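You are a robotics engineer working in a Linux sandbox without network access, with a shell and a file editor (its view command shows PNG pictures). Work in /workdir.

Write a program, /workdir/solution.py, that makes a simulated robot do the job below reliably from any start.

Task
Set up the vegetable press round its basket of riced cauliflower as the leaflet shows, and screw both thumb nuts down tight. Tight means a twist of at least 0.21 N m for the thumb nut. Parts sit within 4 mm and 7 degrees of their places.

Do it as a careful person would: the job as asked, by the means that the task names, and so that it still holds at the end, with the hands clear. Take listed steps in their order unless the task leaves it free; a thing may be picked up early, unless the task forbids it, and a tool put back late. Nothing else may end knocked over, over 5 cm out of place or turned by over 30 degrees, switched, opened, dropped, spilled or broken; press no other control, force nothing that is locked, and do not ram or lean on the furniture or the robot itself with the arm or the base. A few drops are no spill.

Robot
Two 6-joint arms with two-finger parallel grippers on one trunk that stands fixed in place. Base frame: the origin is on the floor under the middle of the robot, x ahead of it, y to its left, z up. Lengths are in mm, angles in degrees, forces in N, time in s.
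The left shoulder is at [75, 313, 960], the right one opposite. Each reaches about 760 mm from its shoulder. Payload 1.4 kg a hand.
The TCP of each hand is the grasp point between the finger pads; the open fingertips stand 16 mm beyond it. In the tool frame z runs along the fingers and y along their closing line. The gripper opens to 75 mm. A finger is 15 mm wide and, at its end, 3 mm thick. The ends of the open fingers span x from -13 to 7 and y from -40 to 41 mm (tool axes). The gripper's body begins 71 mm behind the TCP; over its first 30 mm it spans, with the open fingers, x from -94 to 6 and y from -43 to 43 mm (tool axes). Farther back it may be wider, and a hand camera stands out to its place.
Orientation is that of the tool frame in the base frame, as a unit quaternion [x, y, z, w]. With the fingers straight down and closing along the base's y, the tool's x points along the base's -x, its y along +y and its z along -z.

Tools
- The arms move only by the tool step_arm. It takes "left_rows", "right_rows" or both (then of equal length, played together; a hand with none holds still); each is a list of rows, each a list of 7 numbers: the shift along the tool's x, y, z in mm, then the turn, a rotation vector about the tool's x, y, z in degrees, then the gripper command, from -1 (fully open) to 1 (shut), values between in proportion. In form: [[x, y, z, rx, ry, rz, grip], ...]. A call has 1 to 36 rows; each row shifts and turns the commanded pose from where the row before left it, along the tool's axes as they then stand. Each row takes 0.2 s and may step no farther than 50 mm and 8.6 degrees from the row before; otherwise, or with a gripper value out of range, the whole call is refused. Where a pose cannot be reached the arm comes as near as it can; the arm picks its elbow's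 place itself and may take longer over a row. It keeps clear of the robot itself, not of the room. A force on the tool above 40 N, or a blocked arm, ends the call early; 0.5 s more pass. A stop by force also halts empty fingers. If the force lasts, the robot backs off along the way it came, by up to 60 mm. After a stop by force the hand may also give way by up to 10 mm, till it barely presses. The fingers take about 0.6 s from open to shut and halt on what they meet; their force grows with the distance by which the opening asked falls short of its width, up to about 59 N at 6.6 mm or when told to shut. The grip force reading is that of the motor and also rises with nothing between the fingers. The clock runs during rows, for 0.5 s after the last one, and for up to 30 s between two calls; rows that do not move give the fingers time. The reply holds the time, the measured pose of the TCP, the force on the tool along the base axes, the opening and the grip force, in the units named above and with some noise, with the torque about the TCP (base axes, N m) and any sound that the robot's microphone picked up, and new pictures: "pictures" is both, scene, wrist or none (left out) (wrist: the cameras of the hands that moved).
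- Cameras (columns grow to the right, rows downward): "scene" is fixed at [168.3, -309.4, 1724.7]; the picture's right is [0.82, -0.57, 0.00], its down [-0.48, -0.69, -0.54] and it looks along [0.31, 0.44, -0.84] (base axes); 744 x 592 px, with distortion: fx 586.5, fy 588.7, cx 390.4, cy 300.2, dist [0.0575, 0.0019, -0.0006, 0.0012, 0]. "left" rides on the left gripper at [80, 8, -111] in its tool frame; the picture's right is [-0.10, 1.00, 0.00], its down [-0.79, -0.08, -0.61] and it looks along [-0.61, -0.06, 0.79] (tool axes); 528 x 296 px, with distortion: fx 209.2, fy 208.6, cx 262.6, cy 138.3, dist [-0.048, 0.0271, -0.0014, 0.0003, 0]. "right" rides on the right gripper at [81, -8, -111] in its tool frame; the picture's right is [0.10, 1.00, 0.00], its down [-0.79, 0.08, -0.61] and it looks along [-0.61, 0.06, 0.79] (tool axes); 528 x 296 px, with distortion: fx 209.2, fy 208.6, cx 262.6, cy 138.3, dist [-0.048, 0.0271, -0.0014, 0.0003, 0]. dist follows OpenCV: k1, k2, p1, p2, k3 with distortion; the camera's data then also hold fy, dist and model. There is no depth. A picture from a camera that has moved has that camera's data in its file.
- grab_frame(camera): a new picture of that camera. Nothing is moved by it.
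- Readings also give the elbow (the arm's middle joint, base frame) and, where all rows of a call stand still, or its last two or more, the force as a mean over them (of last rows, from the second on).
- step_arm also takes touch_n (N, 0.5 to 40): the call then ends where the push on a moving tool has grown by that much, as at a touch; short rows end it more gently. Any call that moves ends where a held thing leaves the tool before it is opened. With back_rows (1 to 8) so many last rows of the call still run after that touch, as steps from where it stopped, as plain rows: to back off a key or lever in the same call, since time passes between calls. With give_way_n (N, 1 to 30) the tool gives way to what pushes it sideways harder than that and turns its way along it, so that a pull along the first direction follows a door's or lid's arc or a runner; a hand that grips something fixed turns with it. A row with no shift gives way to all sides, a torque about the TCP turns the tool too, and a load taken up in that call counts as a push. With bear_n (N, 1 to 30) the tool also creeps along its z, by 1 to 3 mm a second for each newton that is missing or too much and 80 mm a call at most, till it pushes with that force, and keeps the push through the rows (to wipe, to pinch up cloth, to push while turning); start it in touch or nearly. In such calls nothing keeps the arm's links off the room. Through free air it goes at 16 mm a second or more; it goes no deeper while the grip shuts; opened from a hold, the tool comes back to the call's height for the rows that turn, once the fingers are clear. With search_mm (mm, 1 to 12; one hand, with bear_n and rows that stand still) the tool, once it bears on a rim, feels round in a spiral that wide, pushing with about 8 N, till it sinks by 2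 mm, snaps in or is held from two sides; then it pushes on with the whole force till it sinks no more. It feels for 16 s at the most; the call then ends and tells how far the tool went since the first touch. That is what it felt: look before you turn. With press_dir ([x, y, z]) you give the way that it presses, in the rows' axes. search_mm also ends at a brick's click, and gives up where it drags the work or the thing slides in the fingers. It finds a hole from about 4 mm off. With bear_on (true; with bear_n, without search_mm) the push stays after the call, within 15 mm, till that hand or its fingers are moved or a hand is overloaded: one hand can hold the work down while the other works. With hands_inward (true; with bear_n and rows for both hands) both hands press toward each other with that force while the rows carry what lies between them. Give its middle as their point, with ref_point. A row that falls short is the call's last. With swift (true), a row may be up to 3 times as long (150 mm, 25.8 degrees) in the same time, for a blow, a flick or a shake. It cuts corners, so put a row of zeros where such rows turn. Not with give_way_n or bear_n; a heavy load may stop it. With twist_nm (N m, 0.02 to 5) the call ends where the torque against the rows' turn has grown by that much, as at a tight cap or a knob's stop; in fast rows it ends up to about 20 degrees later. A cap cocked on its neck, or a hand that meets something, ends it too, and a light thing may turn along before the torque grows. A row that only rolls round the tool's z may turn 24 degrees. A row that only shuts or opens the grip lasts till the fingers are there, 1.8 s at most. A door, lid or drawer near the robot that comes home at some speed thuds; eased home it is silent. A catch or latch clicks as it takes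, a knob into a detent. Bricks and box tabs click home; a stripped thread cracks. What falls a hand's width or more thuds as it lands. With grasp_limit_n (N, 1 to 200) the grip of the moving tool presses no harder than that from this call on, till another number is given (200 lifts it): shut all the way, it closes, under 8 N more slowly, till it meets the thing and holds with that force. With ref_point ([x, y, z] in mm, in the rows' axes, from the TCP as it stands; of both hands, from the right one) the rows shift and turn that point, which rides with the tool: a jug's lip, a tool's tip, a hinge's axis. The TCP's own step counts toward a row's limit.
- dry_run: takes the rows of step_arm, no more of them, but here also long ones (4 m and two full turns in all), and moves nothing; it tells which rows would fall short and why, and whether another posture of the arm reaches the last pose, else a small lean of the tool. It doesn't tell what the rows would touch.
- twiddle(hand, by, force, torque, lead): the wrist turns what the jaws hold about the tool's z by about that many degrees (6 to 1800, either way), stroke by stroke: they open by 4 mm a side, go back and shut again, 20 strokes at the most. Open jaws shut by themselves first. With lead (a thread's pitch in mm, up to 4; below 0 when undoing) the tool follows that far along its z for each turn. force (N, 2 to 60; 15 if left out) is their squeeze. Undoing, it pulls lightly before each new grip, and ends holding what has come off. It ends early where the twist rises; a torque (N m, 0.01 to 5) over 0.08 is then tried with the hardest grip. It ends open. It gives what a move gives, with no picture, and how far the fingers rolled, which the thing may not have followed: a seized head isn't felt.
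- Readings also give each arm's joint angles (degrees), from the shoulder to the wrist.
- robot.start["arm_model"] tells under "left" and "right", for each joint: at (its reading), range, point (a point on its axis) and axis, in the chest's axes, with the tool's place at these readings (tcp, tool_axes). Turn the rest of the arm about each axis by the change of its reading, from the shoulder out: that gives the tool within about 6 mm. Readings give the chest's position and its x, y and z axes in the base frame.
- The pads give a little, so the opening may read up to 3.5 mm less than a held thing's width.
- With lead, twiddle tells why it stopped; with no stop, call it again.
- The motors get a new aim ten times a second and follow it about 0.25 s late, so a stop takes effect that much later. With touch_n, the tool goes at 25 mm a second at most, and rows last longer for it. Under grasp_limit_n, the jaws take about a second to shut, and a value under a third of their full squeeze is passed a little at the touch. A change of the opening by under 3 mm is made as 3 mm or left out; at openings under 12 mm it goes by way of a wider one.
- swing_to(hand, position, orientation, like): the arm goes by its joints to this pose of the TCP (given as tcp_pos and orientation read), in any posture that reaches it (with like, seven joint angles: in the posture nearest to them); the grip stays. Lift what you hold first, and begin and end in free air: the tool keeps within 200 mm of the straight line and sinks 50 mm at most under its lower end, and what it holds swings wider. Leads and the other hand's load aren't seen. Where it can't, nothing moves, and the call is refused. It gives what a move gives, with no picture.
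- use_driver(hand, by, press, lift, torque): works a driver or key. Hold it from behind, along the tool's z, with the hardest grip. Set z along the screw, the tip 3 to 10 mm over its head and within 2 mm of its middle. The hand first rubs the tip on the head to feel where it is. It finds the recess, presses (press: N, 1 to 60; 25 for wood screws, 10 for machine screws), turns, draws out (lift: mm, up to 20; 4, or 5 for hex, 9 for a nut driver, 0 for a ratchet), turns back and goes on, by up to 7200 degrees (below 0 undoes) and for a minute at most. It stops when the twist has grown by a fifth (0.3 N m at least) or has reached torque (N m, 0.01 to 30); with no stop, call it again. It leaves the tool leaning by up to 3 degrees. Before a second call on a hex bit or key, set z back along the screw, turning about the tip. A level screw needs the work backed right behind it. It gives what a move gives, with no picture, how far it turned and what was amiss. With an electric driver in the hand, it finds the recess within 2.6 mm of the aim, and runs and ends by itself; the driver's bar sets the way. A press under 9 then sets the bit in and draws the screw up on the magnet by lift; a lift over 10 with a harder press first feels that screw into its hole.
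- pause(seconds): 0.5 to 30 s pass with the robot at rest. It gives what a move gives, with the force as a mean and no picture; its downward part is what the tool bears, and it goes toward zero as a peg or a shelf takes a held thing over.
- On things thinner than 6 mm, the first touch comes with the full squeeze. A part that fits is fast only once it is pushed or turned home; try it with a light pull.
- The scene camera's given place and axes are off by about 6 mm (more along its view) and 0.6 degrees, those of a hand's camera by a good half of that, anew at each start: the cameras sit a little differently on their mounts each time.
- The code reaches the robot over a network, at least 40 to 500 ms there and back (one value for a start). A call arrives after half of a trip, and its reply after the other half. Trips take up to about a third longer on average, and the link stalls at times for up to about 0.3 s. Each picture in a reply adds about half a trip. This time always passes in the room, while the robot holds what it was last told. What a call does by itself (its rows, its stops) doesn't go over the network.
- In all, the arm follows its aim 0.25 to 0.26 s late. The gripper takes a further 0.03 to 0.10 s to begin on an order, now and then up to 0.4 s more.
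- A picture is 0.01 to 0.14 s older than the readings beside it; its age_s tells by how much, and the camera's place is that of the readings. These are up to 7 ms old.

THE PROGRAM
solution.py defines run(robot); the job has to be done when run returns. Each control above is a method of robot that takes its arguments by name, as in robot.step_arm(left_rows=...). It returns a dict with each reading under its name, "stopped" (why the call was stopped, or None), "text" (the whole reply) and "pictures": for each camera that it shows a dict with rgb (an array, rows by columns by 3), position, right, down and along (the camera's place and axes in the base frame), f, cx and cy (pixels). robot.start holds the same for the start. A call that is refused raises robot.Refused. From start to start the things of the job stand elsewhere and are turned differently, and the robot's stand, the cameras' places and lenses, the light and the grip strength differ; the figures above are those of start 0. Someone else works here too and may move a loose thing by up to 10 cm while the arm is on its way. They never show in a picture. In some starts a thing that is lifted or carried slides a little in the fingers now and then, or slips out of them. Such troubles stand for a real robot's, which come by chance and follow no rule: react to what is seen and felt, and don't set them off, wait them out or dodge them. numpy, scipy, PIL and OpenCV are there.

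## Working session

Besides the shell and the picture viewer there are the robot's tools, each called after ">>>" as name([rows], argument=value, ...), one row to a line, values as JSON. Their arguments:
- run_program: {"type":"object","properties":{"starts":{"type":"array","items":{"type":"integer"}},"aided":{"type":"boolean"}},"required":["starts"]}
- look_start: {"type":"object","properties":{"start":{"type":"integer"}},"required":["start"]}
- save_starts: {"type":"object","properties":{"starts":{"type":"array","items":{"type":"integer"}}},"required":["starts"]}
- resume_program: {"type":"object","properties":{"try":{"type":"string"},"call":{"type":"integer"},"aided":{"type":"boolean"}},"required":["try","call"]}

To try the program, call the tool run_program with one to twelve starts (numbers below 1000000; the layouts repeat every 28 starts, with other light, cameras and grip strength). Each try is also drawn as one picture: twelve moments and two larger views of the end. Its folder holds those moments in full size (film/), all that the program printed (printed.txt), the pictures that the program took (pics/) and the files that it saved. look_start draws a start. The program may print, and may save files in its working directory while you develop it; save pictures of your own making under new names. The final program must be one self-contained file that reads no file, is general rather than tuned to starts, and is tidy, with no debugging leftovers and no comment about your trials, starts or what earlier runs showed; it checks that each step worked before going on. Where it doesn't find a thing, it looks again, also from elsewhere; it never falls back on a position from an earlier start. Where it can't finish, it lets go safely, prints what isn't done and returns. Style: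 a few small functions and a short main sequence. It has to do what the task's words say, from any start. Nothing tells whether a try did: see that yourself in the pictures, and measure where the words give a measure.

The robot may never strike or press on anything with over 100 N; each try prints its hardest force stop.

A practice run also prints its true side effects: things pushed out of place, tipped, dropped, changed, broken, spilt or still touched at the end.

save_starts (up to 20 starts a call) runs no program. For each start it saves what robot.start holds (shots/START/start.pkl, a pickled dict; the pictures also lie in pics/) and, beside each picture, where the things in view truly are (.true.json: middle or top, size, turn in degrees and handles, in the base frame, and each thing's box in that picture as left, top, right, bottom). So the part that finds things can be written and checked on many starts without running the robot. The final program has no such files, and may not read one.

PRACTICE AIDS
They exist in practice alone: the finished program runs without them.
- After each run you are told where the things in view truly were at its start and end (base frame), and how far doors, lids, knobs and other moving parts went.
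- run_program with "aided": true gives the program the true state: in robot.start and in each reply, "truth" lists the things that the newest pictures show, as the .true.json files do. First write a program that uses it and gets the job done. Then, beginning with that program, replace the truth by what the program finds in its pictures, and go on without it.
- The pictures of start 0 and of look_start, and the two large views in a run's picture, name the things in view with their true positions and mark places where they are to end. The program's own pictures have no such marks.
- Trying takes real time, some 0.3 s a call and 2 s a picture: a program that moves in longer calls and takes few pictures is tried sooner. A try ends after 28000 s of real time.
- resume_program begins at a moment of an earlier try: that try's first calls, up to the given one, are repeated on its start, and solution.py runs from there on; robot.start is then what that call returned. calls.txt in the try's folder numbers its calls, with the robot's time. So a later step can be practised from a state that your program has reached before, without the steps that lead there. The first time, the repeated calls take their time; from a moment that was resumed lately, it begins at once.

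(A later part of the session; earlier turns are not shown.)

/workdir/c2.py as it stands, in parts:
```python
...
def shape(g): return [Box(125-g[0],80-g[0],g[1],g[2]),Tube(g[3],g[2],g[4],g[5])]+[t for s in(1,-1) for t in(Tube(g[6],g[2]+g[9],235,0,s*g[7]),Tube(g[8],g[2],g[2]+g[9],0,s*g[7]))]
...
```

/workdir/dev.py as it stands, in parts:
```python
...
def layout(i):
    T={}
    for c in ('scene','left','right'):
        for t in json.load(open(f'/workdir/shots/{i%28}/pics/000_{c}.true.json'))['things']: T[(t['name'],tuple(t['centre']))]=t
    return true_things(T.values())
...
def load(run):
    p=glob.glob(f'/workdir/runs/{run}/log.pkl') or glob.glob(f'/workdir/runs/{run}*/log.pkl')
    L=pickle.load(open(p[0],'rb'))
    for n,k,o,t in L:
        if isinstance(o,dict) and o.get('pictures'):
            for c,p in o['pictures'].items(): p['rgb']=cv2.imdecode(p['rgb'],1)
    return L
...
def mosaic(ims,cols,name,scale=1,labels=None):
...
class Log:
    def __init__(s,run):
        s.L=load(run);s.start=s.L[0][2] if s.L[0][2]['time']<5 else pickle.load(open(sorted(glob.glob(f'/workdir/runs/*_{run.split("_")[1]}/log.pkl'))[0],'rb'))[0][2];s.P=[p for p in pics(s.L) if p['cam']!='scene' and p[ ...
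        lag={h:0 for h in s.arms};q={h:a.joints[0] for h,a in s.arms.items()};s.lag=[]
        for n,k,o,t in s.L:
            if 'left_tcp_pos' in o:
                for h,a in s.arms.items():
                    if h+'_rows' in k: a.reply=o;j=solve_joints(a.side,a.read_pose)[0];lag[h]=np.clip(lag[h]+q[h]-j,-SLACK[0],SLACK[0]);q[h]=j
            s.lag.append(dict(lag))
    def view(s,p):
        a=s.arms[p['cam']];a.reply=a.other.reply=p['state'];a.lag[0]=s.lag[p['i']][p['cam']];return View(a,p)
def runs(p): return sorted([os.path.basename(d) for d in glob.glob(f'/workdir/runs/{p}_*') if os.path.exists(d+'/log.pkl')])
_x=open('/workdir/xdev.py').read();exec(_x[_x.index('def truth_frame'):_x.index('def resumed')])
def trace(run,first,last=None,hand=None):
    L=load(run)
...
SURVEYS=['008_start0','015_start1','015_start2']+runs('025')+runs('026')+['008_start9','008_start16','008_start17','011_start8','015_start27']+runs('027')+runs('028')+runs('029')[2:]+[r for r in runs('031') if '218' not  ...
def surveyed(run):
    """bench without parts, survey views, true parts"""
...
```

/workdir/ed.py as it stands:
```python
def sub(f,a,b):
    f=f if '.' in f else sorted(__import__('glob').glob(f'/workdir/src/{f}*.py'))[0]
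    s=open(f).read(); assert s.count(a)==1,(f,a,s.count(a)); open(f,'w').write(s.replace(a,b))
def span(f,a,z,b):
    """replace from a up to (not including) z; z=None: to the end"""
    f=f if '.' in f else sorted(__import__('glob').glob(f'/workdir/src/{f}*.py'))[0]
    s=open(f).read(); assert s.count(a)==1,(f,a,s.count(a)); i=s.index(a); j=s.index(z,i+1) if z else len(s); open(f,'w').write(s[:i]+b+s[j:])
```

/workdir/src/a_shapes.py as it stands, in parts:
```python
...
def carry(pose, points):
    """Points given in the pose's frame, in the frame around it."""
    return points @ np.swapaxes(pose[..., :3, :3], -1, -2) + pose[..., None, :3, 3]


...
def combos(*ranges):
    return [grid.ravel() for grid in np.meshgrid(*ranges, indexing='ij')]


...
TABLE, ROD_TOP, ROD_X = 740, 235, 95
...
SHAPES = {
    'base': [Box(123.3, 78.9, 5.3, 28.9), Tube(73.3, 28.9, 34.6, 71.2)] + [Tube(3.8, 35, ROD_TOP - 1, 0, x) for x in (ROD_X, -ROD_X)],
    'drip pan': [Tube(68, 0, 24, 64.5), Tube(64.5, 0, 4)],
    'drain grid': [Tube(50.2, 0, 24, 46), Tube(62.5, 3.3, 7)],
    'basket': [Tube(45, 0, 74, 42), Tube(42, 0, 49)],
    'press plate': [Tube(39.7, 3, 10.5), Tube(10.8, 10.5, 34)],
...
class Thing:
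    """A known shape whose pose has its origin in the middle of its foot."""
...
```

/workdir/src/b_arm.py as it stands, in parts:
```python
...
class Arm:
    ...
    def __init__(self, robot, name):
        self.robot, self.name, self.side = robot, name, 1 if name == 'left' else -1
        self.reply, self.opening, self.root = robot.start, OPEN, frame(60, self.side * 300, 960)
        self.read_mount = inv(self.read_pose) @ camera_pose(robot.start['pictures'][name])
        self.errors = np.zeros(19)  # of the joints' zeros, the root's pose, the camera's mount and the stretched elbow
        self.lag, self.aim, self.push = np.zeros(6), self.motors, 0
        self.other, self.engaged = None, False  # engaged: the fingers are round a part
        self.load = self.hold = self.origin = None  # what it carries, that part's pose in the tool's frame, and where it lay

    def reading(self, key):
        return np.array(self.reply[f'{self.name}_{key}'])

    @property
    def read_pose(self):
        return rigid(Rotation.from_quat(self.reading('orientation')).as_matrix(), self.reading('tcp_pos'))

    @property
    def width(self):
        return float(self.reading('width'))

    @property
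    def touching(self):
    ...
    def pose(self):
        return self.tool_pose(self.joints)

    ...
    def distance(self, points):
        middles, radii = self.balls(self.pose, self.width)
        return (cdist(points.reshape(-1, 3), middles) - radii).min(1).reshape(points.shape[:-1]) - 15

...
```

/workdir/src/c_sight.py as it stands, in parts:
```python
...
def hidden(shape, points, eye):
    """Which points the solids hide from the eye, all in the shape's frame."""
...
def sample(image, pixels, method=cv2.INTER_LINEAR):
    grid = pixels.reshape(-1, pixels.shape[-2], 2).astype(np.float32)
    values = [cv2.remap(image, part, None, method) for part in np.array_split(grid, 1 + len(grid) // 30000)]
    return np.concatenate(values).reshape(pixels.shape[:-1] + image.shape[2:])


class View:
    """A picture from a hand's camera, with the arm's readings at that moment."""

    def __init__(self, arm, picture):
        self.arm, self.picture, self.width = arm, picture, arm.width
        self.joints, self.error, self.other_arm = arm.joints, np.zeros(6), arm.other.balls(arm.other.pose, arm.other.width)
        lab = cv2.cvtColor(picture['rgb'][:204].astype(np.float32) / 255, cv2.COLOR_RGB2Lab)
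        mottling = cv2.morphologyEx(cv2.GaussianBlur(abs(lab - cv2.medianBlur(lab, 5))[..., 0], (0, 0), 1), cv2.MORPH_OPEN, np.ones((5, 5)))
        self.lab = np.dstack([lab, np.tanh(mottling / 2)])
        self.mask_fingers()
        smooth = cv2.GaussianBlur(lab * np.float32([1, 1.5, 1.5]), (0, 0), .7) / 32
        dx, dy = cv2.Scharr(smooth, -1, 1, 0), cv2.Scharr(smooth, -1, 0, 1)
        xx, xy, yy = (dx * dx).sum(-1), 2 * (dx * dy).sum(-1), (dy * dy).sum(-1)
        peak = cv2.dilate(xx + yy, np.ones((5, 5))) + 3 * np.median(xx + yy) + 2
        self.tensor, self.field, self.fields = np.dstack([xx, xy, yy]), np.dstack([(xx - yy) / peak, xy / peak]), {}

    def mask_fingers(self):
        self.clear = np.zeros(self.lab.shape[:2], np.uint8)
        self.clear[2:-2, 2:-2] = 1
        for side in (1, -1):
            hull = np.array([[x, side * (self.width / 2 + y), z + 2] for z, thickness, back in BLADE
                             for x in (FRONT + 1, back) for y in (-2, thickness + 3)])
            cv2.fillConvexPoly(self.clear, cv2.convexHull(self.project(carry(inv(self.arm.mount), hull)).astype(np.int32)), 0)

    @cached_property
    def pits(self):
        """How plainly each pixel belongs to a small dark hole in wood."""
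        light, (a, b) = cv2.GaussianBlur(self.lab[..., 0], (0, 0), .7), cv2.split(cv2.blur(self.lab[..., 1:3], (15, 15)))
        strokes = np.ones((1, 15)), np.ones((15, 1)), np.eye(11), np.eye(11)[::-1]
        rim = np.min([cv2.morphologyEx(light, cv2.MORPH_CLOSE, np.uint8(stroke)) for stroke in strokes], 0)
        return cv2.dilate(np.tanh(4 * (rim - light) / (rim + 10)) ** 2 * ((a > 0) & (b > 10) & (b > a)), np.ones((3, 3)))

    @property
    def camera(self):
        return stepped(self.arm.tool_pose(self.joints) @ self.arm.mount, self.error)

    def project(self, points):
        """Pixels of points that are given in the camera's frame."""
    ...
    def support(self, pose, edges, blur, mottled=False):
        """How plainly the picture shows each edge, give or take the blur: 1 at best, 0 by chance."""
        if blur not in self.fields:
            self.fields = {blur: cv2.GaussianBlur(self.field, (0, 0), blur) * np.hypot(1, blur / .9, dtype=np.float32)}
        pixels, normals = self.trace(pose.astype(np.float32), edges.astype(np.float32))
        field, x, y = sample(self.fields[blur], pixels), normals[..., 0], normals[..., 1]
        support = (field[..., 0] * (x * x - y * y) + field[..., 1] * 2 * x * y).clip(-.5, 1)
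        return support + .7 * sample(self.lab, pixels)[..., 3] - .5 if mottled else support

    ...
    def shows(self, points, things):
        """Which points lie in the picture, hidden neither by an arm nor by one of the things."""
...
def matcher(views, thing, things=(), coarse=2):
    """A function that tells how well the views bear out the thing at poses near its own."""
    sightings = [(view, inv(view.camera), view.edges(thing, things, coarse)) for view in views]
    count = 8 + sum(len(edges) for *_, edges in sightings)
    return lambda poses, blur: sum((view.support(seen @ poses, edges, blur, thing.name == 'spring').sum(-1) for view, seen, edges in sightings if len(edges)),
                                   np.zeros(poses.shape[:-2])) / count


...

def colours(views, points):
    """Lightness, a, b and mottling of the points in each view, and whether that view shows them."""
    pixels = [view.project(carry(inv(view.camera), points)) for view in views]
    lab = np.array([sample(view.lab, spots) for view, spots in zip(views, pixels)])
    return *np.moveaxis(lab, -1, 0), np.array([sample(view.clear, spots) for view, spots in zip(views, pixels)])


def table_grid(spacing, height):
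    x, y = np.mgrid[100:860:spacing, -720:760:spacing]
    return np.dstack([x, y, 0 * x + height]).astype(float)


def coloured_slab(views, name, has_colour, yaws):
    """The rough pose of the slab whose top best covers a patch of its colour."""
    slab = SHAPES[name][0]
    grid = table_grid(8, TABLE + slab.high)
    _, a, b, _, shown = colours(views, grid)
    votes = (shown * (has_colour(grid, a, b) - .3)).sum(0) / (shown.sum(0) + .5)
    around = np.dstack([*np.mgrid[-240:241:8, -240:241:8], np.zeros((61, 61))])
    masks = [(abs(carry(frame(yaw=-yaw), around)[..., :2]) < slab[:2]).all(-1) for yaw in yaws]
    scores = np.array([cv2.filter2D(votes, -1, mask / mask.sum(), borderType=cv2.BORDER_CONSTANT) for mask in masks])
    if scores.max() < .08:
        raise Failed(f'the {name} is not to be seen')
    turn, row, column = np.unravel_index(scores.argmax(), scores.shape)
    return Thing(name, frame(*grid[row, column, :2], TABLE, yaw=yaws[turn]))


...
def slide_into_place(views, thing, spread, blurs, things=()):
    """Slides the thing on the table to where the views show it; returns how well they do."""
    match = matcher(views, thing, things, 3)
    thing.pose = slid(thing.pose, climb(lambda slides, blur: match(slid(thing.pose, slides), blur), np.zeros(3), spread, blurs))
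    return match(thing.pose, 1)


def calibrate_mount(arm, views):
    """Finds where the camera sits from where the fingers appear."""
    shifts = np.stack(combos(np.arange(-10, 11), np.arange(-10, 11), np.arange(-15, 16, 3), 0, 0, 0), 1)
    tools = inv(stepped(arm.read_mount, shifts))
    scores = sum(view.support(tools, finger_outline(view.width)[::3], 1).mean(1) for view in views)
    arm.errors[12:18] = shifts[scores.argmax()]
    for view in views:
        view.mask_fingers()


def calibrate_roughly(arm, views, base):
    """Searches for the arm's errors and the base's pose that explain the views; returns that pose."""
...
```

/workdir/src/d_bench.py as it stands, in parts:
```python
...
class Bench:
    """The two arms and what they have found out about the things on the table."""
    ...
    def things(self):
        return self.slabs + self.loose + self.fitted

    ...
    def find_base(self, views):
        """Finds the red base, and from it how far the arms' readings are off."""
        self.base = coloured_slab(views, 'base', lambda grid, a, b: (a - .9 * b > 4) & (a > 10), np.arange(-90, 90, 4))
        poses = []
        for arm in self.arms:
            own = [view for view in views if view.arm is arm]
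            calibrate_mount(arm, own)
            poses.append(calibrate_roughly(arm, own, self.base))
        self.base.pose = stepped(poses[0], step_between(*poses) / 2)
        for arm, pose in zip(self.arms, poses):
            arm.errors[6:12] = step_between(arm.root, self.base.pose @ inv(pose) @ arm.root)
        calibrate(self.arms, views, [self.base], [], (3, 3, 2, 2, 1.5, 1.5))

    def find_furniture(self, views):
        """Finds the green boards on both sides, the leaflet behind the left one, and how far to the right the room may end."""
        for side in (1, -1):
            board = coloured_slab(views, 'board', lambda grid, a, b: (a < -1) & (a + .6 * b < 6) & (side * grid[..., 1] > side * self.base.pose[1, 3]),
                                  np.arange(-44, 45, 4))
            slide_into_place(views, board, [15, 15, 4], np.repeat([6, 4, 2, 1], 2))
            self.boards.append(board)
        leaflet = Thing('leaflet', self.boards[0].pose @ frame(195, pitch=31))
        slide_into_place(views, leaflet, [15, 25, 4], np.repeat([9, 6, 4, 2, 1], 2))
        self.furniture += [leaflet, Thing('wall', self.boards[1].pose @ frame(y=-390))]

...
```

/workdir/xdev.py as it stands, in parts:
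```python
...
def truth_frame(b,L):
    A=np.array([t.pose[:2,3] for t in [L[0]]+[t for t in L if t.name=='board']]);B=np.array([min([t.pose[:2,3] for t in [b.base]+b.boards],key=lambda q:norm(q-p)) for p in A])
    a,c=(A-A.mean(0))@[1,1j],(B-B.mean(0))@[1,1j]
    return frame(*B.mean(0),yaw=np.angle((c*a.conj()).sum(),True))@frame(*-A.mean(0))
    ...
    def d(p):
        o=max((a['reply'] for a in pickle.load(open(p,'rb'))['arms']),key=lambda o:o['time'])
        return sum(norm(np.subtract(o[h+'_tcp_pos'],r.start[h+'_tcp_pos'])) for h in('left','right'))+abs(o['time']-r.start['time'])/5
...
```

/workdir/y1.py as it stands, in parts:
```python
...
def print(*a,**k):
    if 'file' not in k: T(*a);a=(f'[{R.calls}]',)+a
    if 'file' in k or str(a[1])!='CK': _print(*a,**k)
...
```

```bash
cd /workdir && cat >> dev.py <<'E'
def labelled(run):
    b,V,T=surveyed(run);T=[]
    for n,P,m,tilt in pickle.load(open(f'/workdir/lab/{run}.pkl','rb')): t=Thing(n,P);t.m=m;t.tilt=tilt;T.append(t)
    return b,V,T
def rays(v):
    p=v.picture;u=np.dstack(np.meshgrid(np.arange(528.),np.arange(204.)))
    q=cv2.undistortPoints(u.reshape(-1,1,2),np.array([[p['f'],0,p['cx']],[0,p['fy'],p['cy']],[0,0,1]]),np.array(p['dist'])).reshape(204,528,2)
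    return np.dstack([q,np.ones((204,528))])@v.camera[:3,:3].T
def silhouette(v,t,things,R):
    eye=v.camera[:3,3];d=t.middle-eye;U=R/norm(R,axis=2,keepdims=True);k=(U@d>np.sqrt(max(d@d-t.size**2,0)))&(v.clear>0);m=np.zeros(k.shape,bool)
    if k.sum()>3:
        P=eye+U[k]*(norm(d)+t.size);h=hidden(t.shape,carry(inv(t.pose),P),carry(inv(t.pose),eye[None])[0])
        m[k]=h&v.shows(eye+U[k]*(norm(d)-min(t.size,30)),[x for x in things if x is not t])
    return m
E
cat > w3.py <<'E'
from dev import *
import warnings;warnings.simplefilter('ignore')
O={**pickle.load(open('/tmp/w0.pkl','rb')),**pickle.load(open('/tmp/w1.pkl','rb'))};D={};rng=np.random.default_rng(0)
for run in SURVEYS[int(sys.argv[1])::2]:
    b,V,T=labelled(run);R,S=O[run]
    for v in V:
        board=np.nanmedian(R[np.array(S)==v.arm.side][:5,1],0);rgb=v.picture['rgb'][:204]*(np.array([137,146,136])/board)
        l=np.log(rgb+10);f=np.dstack([l[...,0]-l[...,1],l[...,2]-l[...,1],l[...,1]-5,v.lab[...,3]]);U=rays(v);any_=np.zeros((204,528),bool)
        for t in T:
            m=silhouette(v,t,T+b.things+b.furniture,U);any_|=m
            if norm(t.middle-v.camera[:3,3])<420:
                m=cv2.erode(m.astype(np.uint8),np.ones((3,3)))>0
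                if m.sum()>10: D.setdefault(t.name,[]).append(f[m][rng.integers(0,m.sum(),40)])
        e=v.camera[:3,3];P=e+U*((744-e[2])/U[...,2:].clip(None,-.01));m=(np.min([s.distance(P[::4,::4]) for s in b.slabs],0)<70)&~any_[::4,::4]&(v.clear[::4,::4]>0)
        if m.sum()>10: D.setdefault('bg',[]).append(f[::4,::4][m][rng.integers(0,m.sum(),200)])
pickle.dump({k:np.vstack(x) for k,x in D.items()},open(f'/tmp/px{sys.argv[1]}.pkl','wb'))
E
(python3 w3.py 0 & python3 w3.py 1; wait) 2>&1 | tail -3; python3 - <<'E'
from dev import *
A,B=[pickle.load(open(f'/tmp/px{i}.pkl','rb')) for i in(0,1)];ims=[[],[],[]]
for k in A:
    X=np.vstack([A[k],B[k]]);X=X[np.isfinite(X).all(1)];print(k,len(X),np.median(X,0),(np.percentile(X,84,0)-np.percentile(X,16,0))/2)
    for row,(i,j,ri,rj) in zip(ims,((1,0,(-1.5,.3),(-.6,.9)),(1,2,(-1.5,.3),(-2.2,.8)),(3,2,(0,1),(-2.2,.8)))):
        H=np.histogram2d(X[:,i],X[:,j],75,[ri,rj])[0];H=(H/H.max())**.35;row.append(cv2.applyColorMap(np.uint8(H*255),cv2.COLORMAP_TURBO)[...,::-1])
mosaic(sum(ims,[]),10,'a',2,list(A)*3)
E
```

```text
bg 271200 [ 0.14 -0.11  0.03  0.17] [0.21 0.17 0.4  0.12]
pusher block 12160 [ 0.29 -0.23 -0.47  0.18] [0.09 0.1  0.47 0.1 ]
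thumb nut 25960 [ 0.03 -0.01 -0.81  0.4 ] [0.05 0.06 0.39 0.28]
spring 14160 [ 0.05 -0.07 -0.22  0.98] [0.06 0.07 0.39 0.08]
drip pan 9400 [ 0.02 -0.02  0.06  0.16] [0.05 0.04 0.44 0.12]
collar 22920 [ 0.24 -0.87 -0.34  0.8 ] [0.11 0.35 0.52 0.29]
drain grid 6320 [-0.43 -0.45  0.12  0.3 ] [0.1  0.11 0.38 0.3 ]
basket 7680 [ 0.07 -0.19 -0.43  0.33] [0.1  0.1  0.27 0.19]
press plate 14480 [ 0.02 -0.05  0.36  0.16] [0.03 0.03 0.15 0.11]
cross bar 6800 [ 0.29 -0.4  -0.26  0.18] [0.05 0.07 0.23 0.11]
```

View /workdir/v/a.png

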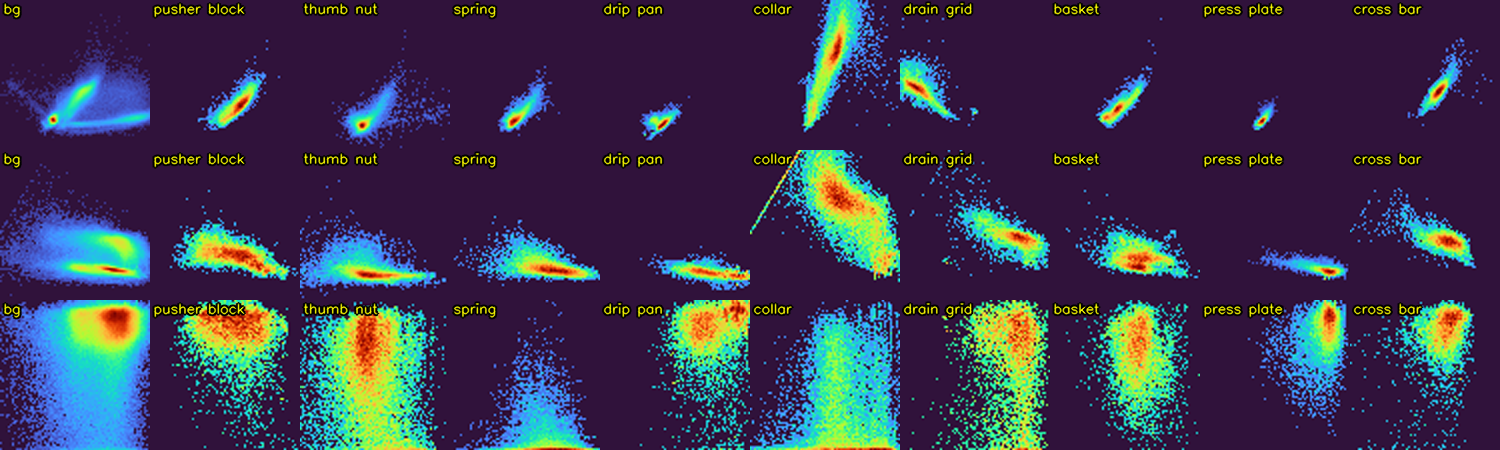

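```bash
cd /workdir && cat > w4.py <<'E'
from dev import *
from scipy.optimize import minimize
A,B=[pickle.load(open(f'/tmp/px{i}.pkl','rb')) for i in(0,1)];rng=np.random.default_rng(0);D={}
for k in A:
    X=np.vstack([A[k],B[k]]);X=X[np.isfinite(X).all(1)];X=X[rng.permutation(len(X))[:30000 if k=='bg' else 4000]]
    X[:,:2]+=rng.normal(0,.012,(len(X),2))
    D[k]=np.c_[.6*X[:,0]-.8*X[:,1],.8*X[:,0]+.6*X[:,1],X[:,2]+rng.normal(0,.14,len(X)),X[:,3]]*100
names=[k for k in D if k not in('bg','cross bar')]
P=[np.r_[np.median(D[k],0),np.log((np.percentile(D[k],84,0)-np.percentile(D[k],16,0))/2)] for k in names]
bg={'wood':([42,-4,10,17],[15,4,45,15]),'board':([3,-9,0,17],[4,2,35,15]),'base':([45,45,-40,20],[20,22,45,20]),'any':([25,0,-30,50],[25,10,50,40])}
P=np.array(P+[np.r_[m,np.log(s)] for m,s in bg.values()]);n=len(names);X=np.vstack([D['bg']]+[D[k] for k in names]);lab=np.repeat(np.arange(-1,n),[len(D['bg'])]+[len(D[k]) for k in names])
S0=np.c_[np.exp(P[:,4:]),np.ones((len(P),4))];P0=P.copy()
def f(z,report=False):
    P=P0+z.reshape(-1,8)*S0;U=(X[:,None]-P[:,:4])/np.exp(P[:,4:]);q=1+(U**2).sum(-1)/6;d=q**-5*np.exp(-P[:,4:].sum(1));b=d[:,n:].sum(1,keepdims=True);p=d[:,:n]/(d[:,:n]+b)
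    y=lab[:,None]==np.arange(n);w=y/4000+(lab[:,None]<0)*4/30000
    if report:
        for i,k in enumerate(names): print(f'{k:13}',P[i,:4].round(),np.exp(P[i,4:]).round(1),'in %.2f bg %.3f'%(p[y[:,i],i].mean(),p[lab<0,i].mean()),'others',np.array([p[lab==j,i].mean() for j in range(n)]))
        for i,k in enumerate(bg): print(k,P[n+i,:4].round(),np.exp(P[n+i,4:]).round(1))
    g=2*w*(p-y)*p*(1-p);G=np.c_[g,-g.sum(1,keepdims=True)*d[:,n:]/b];k=10/6/q[...,None]
    grad=np.c_[(G[...,None]*k*U/np.exp(P[:,4:])).sum(0),(G[...,None]*(k*U*U-1)).sum(0)]
    return (w*(p-y)**2).sum()+.004*z@z,(grad*S0).ravel()+.008*z
f(np.zeros(P.size),1);r=minimize(f,np.zeros(P.size),jac=True,method='L-BFGS-B',options=dict(maxiter=80));print(r.fun);f(r.x,1)
E
python3 w4.py
```

```text
pusher block  [ 36.   9. -49.  18.] [13.4  3.9 47.9 10.1] in 0.79 bg 0.049 others [0.79 0.19 0.   0.18 0.   0.01 0.04 0.07]
thumb nut     [  2.   2. -80.  41.] [ 6.9  3.6 40.4 27.7] in 0.77 bg 0.025 others [0.06 0.77 0.43 0.43 0.01 0.   0.1  0.22]
spring        [  9.   0. -23.  98.] [ 8.3  3.  41.5  7.8] in 0.84 bg 0.011 others [0.01 0.15 0.84 0.02 0.06 0.   0.02 0.  ]
drip pan      [ 2.  1.  7. 16.] [ 5.2  3.7 45.4 12.4] in 0.75 bg 0.059 others [0.08 0.46 0.01 0.75 0.01 0.   0.09 0.82]
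collar        [ 84. -32. -32.  81.] [34.3 14.1 52.4 28.9] in 0.84 bg 0.006 others [0.01 0.01 0.02 0.   0.84 0.85 0.01 0.  ]
drain grid    [ 10. -62.  11.  30.] [ 6.2 12.8 39.5 30.1] in 0.97 bg 0.003 others [0.   0.   0.   0.   0.   0.97 0.   0.  ]
basket        [ 19.  -5. -43.  33.] [13.3  3.7 31.  18.4] in 0.57 bg 0.079 others [0.09 0.37 0.14 0.28 0.04 0.01 0.57 0.25]
press plate   [ 5. -1. 35. 16.] [ 4.   2.  22.1 10.9] in 0.89 bg 0.049 others [0.04 0.09 0.01 0.64 0.01 0.   0.06 0.89]
wood [42. -4. 10. 17.] [15.  4. 45. 15.]
board [ 3. -9.  0. 17.] [ 4.  2. 35. 15.]
base [ 45.  45. -40.  20.] [20. 22. 45. 20.]
any [ 25.   0. -30.  50.] [25. 10. 50. 40.]
1.1835039827570866
pusher block  [ 30.   9. -22.  19.] [ 8.8  2.9 42.  15.1] in 0.79 bg 0.040 others [0.79 0.32 0.07 0.12 0.   0.   0.06 0.03]
thumb nut     [ -1.   3. -87.  43.] [11.1  3.7 46.8 21. ] in 0.88 bg 0.032 others [0.16 0.88 0.6  0.37 0.02 0.01 0.23 0.12]
spring        [  8.   0. -40.  98.] [11.5  2.6 29.7 14.8] in 0.93 bg 0.018 others [0.02 0.42 0.93 0.05 0.04 0.   0.11 0.02]
drip pan      [ 0.  0. -3. 15.] [ 7.1  3.5 32.8 19.4] in 0.76 bg 0.055 others [0.07 0.7  0.34 0.76 0.02 0.   0.22 0.7 ]
collar        [ 64. -18.  31.  85.] [39.9  8.9 34.  22.6] in 0.92 bg 0.016 others [0.01 0.08 0.32 0.02 0.92 0.44 0.04 0.01]
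drain grid    [  9. -60.  19.  30.] [ 7.4 14.6 33.7 30.6] in 0.98 bg 0.006 others [0.   0.03 0.04 0.01 0.02 0.98 0.01 0.01]
basket        [ 20.  -5. -29.  36.] [ 9.2  2.7 26.  15.2] in 0.71 bg 0.083 others [0.09 0.5  0.39 0.25 0.04 0.   0.71 0.2 ]
press plate   [ 7. -2. 22. 18.] [ 4.   1.6 20.5 13.2] in 0.86 bg 0.037 others [0.02 0.23 0.16 0.59 0.02 0.   0.13 0.86]
wood [39. -5. 30. 17.] [13.4  3.2 27.6 10.2]
board [ 2. -8. 16. 13.] [ 4.5  2.  20.2 18. ]
base [ 12.  38. -36.  11.] [12.6 18.8 57.7 13.4]
any [35.  1. 16. 36.] [13.3  7.  28.7 26.3]
```

```bash
cd /workdir && python3 - <<'E'
from ed import *
sub('c_si','class View:','''# Warmth, pinkness, lightness and mottling of each thing: their usual values and their spreads.
COLOURS = {
    'table': ((42, -4, 10, 17), (15, 4, 45, 15)),
    'board': ((3, -9, 0, 17), (4, 2, 35, 15)),
    'base': ((40, 45, -40, 20), (20, 22, 45, 20)),
    'clutter': ((30, -2, -10, 45), (25, 10, 50, 35)),
    'drip pan': ((2, 1, 7, 16), (5, 3.5, 42, 14)),
    'drain grid': ((10, -62, 11, 30), (7, 14, 40, 30)),
    'basket': ((19, -5, -40, 33), (12, 3.5, 30, 18)),
    'press plate': ((5, -1, 33, 16), (4, 2, 22, 12)),
    'pusher block': ((34, 9, -45, 18), (12, 3.5, 47, 12)),
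    'cross bar': ((49, -1, -26, 18), (9, 3, 30, 13)),
    'spring': ((9, 0, -25, 98), (10, 3.5, 40, 10)),
    'collar': ((80, -29, -25, 81), (35, 13, 52, 29)),
    'thumb nut': ((2, 2, -82, 41), (8, 4, 42, 28)),
}
BACKGROUND = 'table', 'board', 'base', 'clutter'


def density(tones, names):
    """How common these colours are on the named things."""
    total = 0
    for usual, spread in (np.float32(COLOURS[name]) for name in names):
        total += (1 + (tones - usual) ** 2 @ spread ** -2 / 6) ** -5 / spread.prod()
    return total


class View:''')
sub('c_si','''        lab = cv2.cvtColor(picture['rgb'][:204].astype(np.float32) / 255, cv2.COLOR_RGB2Lab)
''','''        rgb = picture['rgb'][:204].astype(np.float32)
        lab, (red, green, blue) = cv2.cvtColor(rgb / 255, cv2.COLOR_RGB2Lab), cv2.split(np.log(rgb + 10))
''')
sub('c_si','''        self.lab = np.dstack([lab, np.tanh(mottling / 2)])
''','''        self.tones = 100 * np.dstack([.6 * red + .2 * green - .8 * blue, .8 * red - 1.4 * green + .6 * blue, green - 5, np.tanh(mottling / 2)])
''')
sub('c_si',"self.tensor, self.field, self.fields = np.dstack([xx, xy, yy]), np.dstack([(xx - yy) / peak, xy / peak]), {}","self.tensor, self.field = np.dstack([xx, xy, yy]), np.dstack([(xx - yy) / peak, xy / peak])\n        self.fields, self.maps = {}, {}")
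sub('c_si','np.zeros(self.lab.shape[:2]','np.zeros(self.tones.shape[:2]')
span('c_si','    @cached_property','    @property\n    def camera','''    def coloured_like(self, name):
        """How surely each pixel has the colour of that thing rather than that of the background."""
        if name not in self.maps:
            tones = self.tones - self.arm.cast
            self.maps = {name: density(tones, [name]) / (density(tones, {name, *BACKGROUND}) + 2e-9)}
        return self.maps[name]

    @cached_property
    def pits(self):
        """How plainly each pixel belongs to a small dark hole in wood."""
        light = cv2.GaussianBlur(np.exp(self.tones[..., 2] / 100), (0, 0), .7)
        warmth, pinkness, *_ = cv2.split(cv2.blur(self.tones, (15, 15)) - self.arm.cast)
        strokes = np.ones((1, 15)), np.ones((15, 1)), np.eye(11), np.eye(11)[::-1]
        rim = np.min([cv2.morphologyEx(light, cv2.MORPH_CLOSE, np.uint8(stroke)) for stroke in strokes], 0)
        return cv2.dilate(np.tanh(4 * (rim - light) / (rim + .1)) ** 2 * ((warmth > 22) & (abs(pinkness) < 12)), np.ones((3, 3)))

''')
sub('c_si','.7 * sample(self.lab, pixels)[..., 3] - .5','sample(self.tones, pixels)[..., 3] / 143 - .5')
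span('c_si','def colours(','def table_grid','')
span('c_si','def coloured_slab','    around = np.dstack','''def coloured_slab(views, name, yaws, allowed=lambda grid: True):
    """The rough pose of the slab whose top best covers a patch of its colour."""
    slab = SHAPES[name][0]
    grid, votes, counts = table_grid(8, TABLE + slab.high), 0, .5
    for view in views:
        pixels = view.project(carry(inv(view.camera), grid))
        votes += sample(view.clear, pixels) * (sample(view.coloured_like(name), pixels) * allowed(grid) - .3)
        counts += sample(view.clear, pixels)
''')
sub('c_si','cv2.filter2D(votes, -1','cv2.filter2D(votes / counts, -1')
sub('c_si','def calibrate_mount','''def calibrate_colours(arm, views):
    """Finds the camera's colour cast from the table and the slabs on it."""
    tones = np.vstack([view.tones[:150:8, ::8][view.clear[:150:8, ::8] > 0] for view in views])
    casts = np.float32(np.transpose(combos(np.arange(-16, 17), np.arange(-15, 16), 0, 0)))
    arm.cast = max(casts, key=lambda cast: np.log1p(density(tones - cast, ['board', 'table']) * 3e5).mean() - cast @ cast / 3000)


def calibrate_mount''')
sub('b',"        self.lag, self.aim, self.push = np.zeros(6), self.motors, 0\n","        self.lag, self.aim, self.push, self.cast = np.zeros(6), self.motors, 0, 0\n")
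sub('d',"""        self.base = coloured_slab(views, 'base', lambda grid, a, b: (a - .9 * b > 4) & (a > 10), np.arange(-90, 90, 4))
        poses = []
        for arm in self.arms:
            own = [view for view in views if view.arm is arm]
            calibrate_mount(arm, own)
            poses.append(calibrate_roughly(arm, own, self.base))
""","""        own = {arm: [view for view in views if view.arm is arm] for arm in self.arms}
        for arm in self.arms:
            calibrate_mount(arm, own[arm])
            calibrate_colours(arm, own[arm])
        self.base = coloured_slab(views, 'base', np.arange(-90, 90, 4))
        poses = [calibrate_roughly(arm, own[arm], self.base) for arm in self.arms]
""")
span('d',"            board = coloured_slab","            slide_into_place(views, board","            board = coloured_slab(views, 'board', np.arange(-44, 45, 4), lambda grid: side * grid[..., 1] > side * self.base.pose[1, 3])\n")
E
cat > w5.py <<'E'
from dev import *
import warnings;warnings.simplefilter('ignore')
O={**pickle.load(open('/tmp/w0.pkl','rb')),**pickle.load(open('/tmp/w1.pkl','rb'))};E=[];C={}
for run in (SURVEYS+['031_start218']+runs('030')+runs('007'))[int(sys.argv[1])::2]:
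    g=Log(run);V=[g.view(p) for p in g.P[:10]]
    for a in g.arms.values():
        calibrate_colours(a,[v for v in V if v.arm is a]);C[g.n,a.side]=a.cast
        if run in O:
            R,S=O[run];r,gg,b=np.log(np.nanmedian(R[np.array(S)==a.side][:,1],0)+10);t=100*np.array([.6*r+.2*gg-.8*b,.8*r-1.4*gg+.6*b])-[3,-9];E.append(np.r_[a.cast[:2]-t,t])
            if abs(E[-1][:2]).max()>2.5: print(run,E[-1])
print(np.mean(E,0),np.std(E,0),np.abs(E).max(0),C.get((218,1)),C.get((218,-1)));pickle.dump(C,open(f'lab/cast{sys.argv[1]}.pkl','wb'))
E
time (python3 w5.py 0 & python3 w5.py 1; wait)
```

```text
[ 0.1   0.19 -2.26  0.51] [1.12 0.9  3.66 2.01] [2.47 2.3  9.92 5.27] [6. 5. 0. 0.] [ 9. -6.  0.  0.]
026_start159 [-2.62  0.43 -0.38 -0.43]
026_start163 [ 3.27 -2.35 -0.27  2.35]
026_start165 [-3.86  0.11 10.86  1.89]
028_start25 [  2.63   1.76 -13.63   0.24]
[-0.24  0.31 -0.08  0.02] [1.23 1.   4.96 1.94] [ 3.86  2.35 13.63  5.  ] None None
real	0m18.906s
user	0m35.558s
sys	0m0.982s
```

```bash
cd /workdir && python3 - <<'E'
from ed import *
sub('c_si','combos(np.arange(-16, 17), np.arange(-15, 16), 0, 0)','combos(np.arange(-24, 25), np.arange(-12, 13), 0, 0)')
sub('dev.py','''            s.lag.append(dict(lag))
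''','''            s.lag.append(dict(lag))
        for a in s.arms.values():
            f=f'/workdir/lab/cast_{s.n}_{a.name}.pkl'
            if not os.path.exists(f): calibrate_colours(a,[s.view(p) for p in s.P[:10] if p['cam']==a.name]);pickle.dump(a.cast,open(f,'wb'))
            a.cast=pickle.load(open(f,'rb'))
''')
E
cat > w6.py <<'E'
from dev import *
import dev
E=[]
for run in (SURVEYS+['031_start218']+runs('007'))[int(sys.argv[1])::2]:
    g=Log(run);V=[g.view(p) for p in g.P[:10]];b=Bench(g);b.arms=list(g.arms.values());L=layout(g.n)
    try: b.find_base(V);b.find_furniture(V)
    except Failed as e: print(run,e);continue
    M=truth_frame(b,L);e=[min(norm((M@t.pose-s.pose)[:2,3]) for t in L if t.name==s.name) for s in b.slabs]+[matcher(V,s,b.slabs)(s.pose,1) for s in b.slabs]
    if max(e[:3])>8 and max(e[:3])<400 or min(e[3:])<.25: print(run,np.array(e))
E
time (python3 w6.py 0 & python3 w6.py 1; wait); python3 - <<'E'
from dev import *
ims=[]
for run,k in(('031_start203',0),('031_start203',16),('031_start214',17),('031_start214',11),('028_start25',18),('026_start165',26)):
    g=Log(run);v=g.view(g.P[k]);c=v.coloured_like;ims+=[v.picture['rgb'][:204],np.uint8(255*np.dstack([c('collar'),c('spring'),c('thumb nut')])),np.uint8(255*np.dstack([c('pusher block'),c('basket'),c('drip pan')]))]
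mosaic(ims,3,'a',.95)
E
```

```text
031_start196 the board is not to be seen
031_start218 the board is not to be seen
real	2m50.145s
user	5m32.625s
sys	0m1.342s
```

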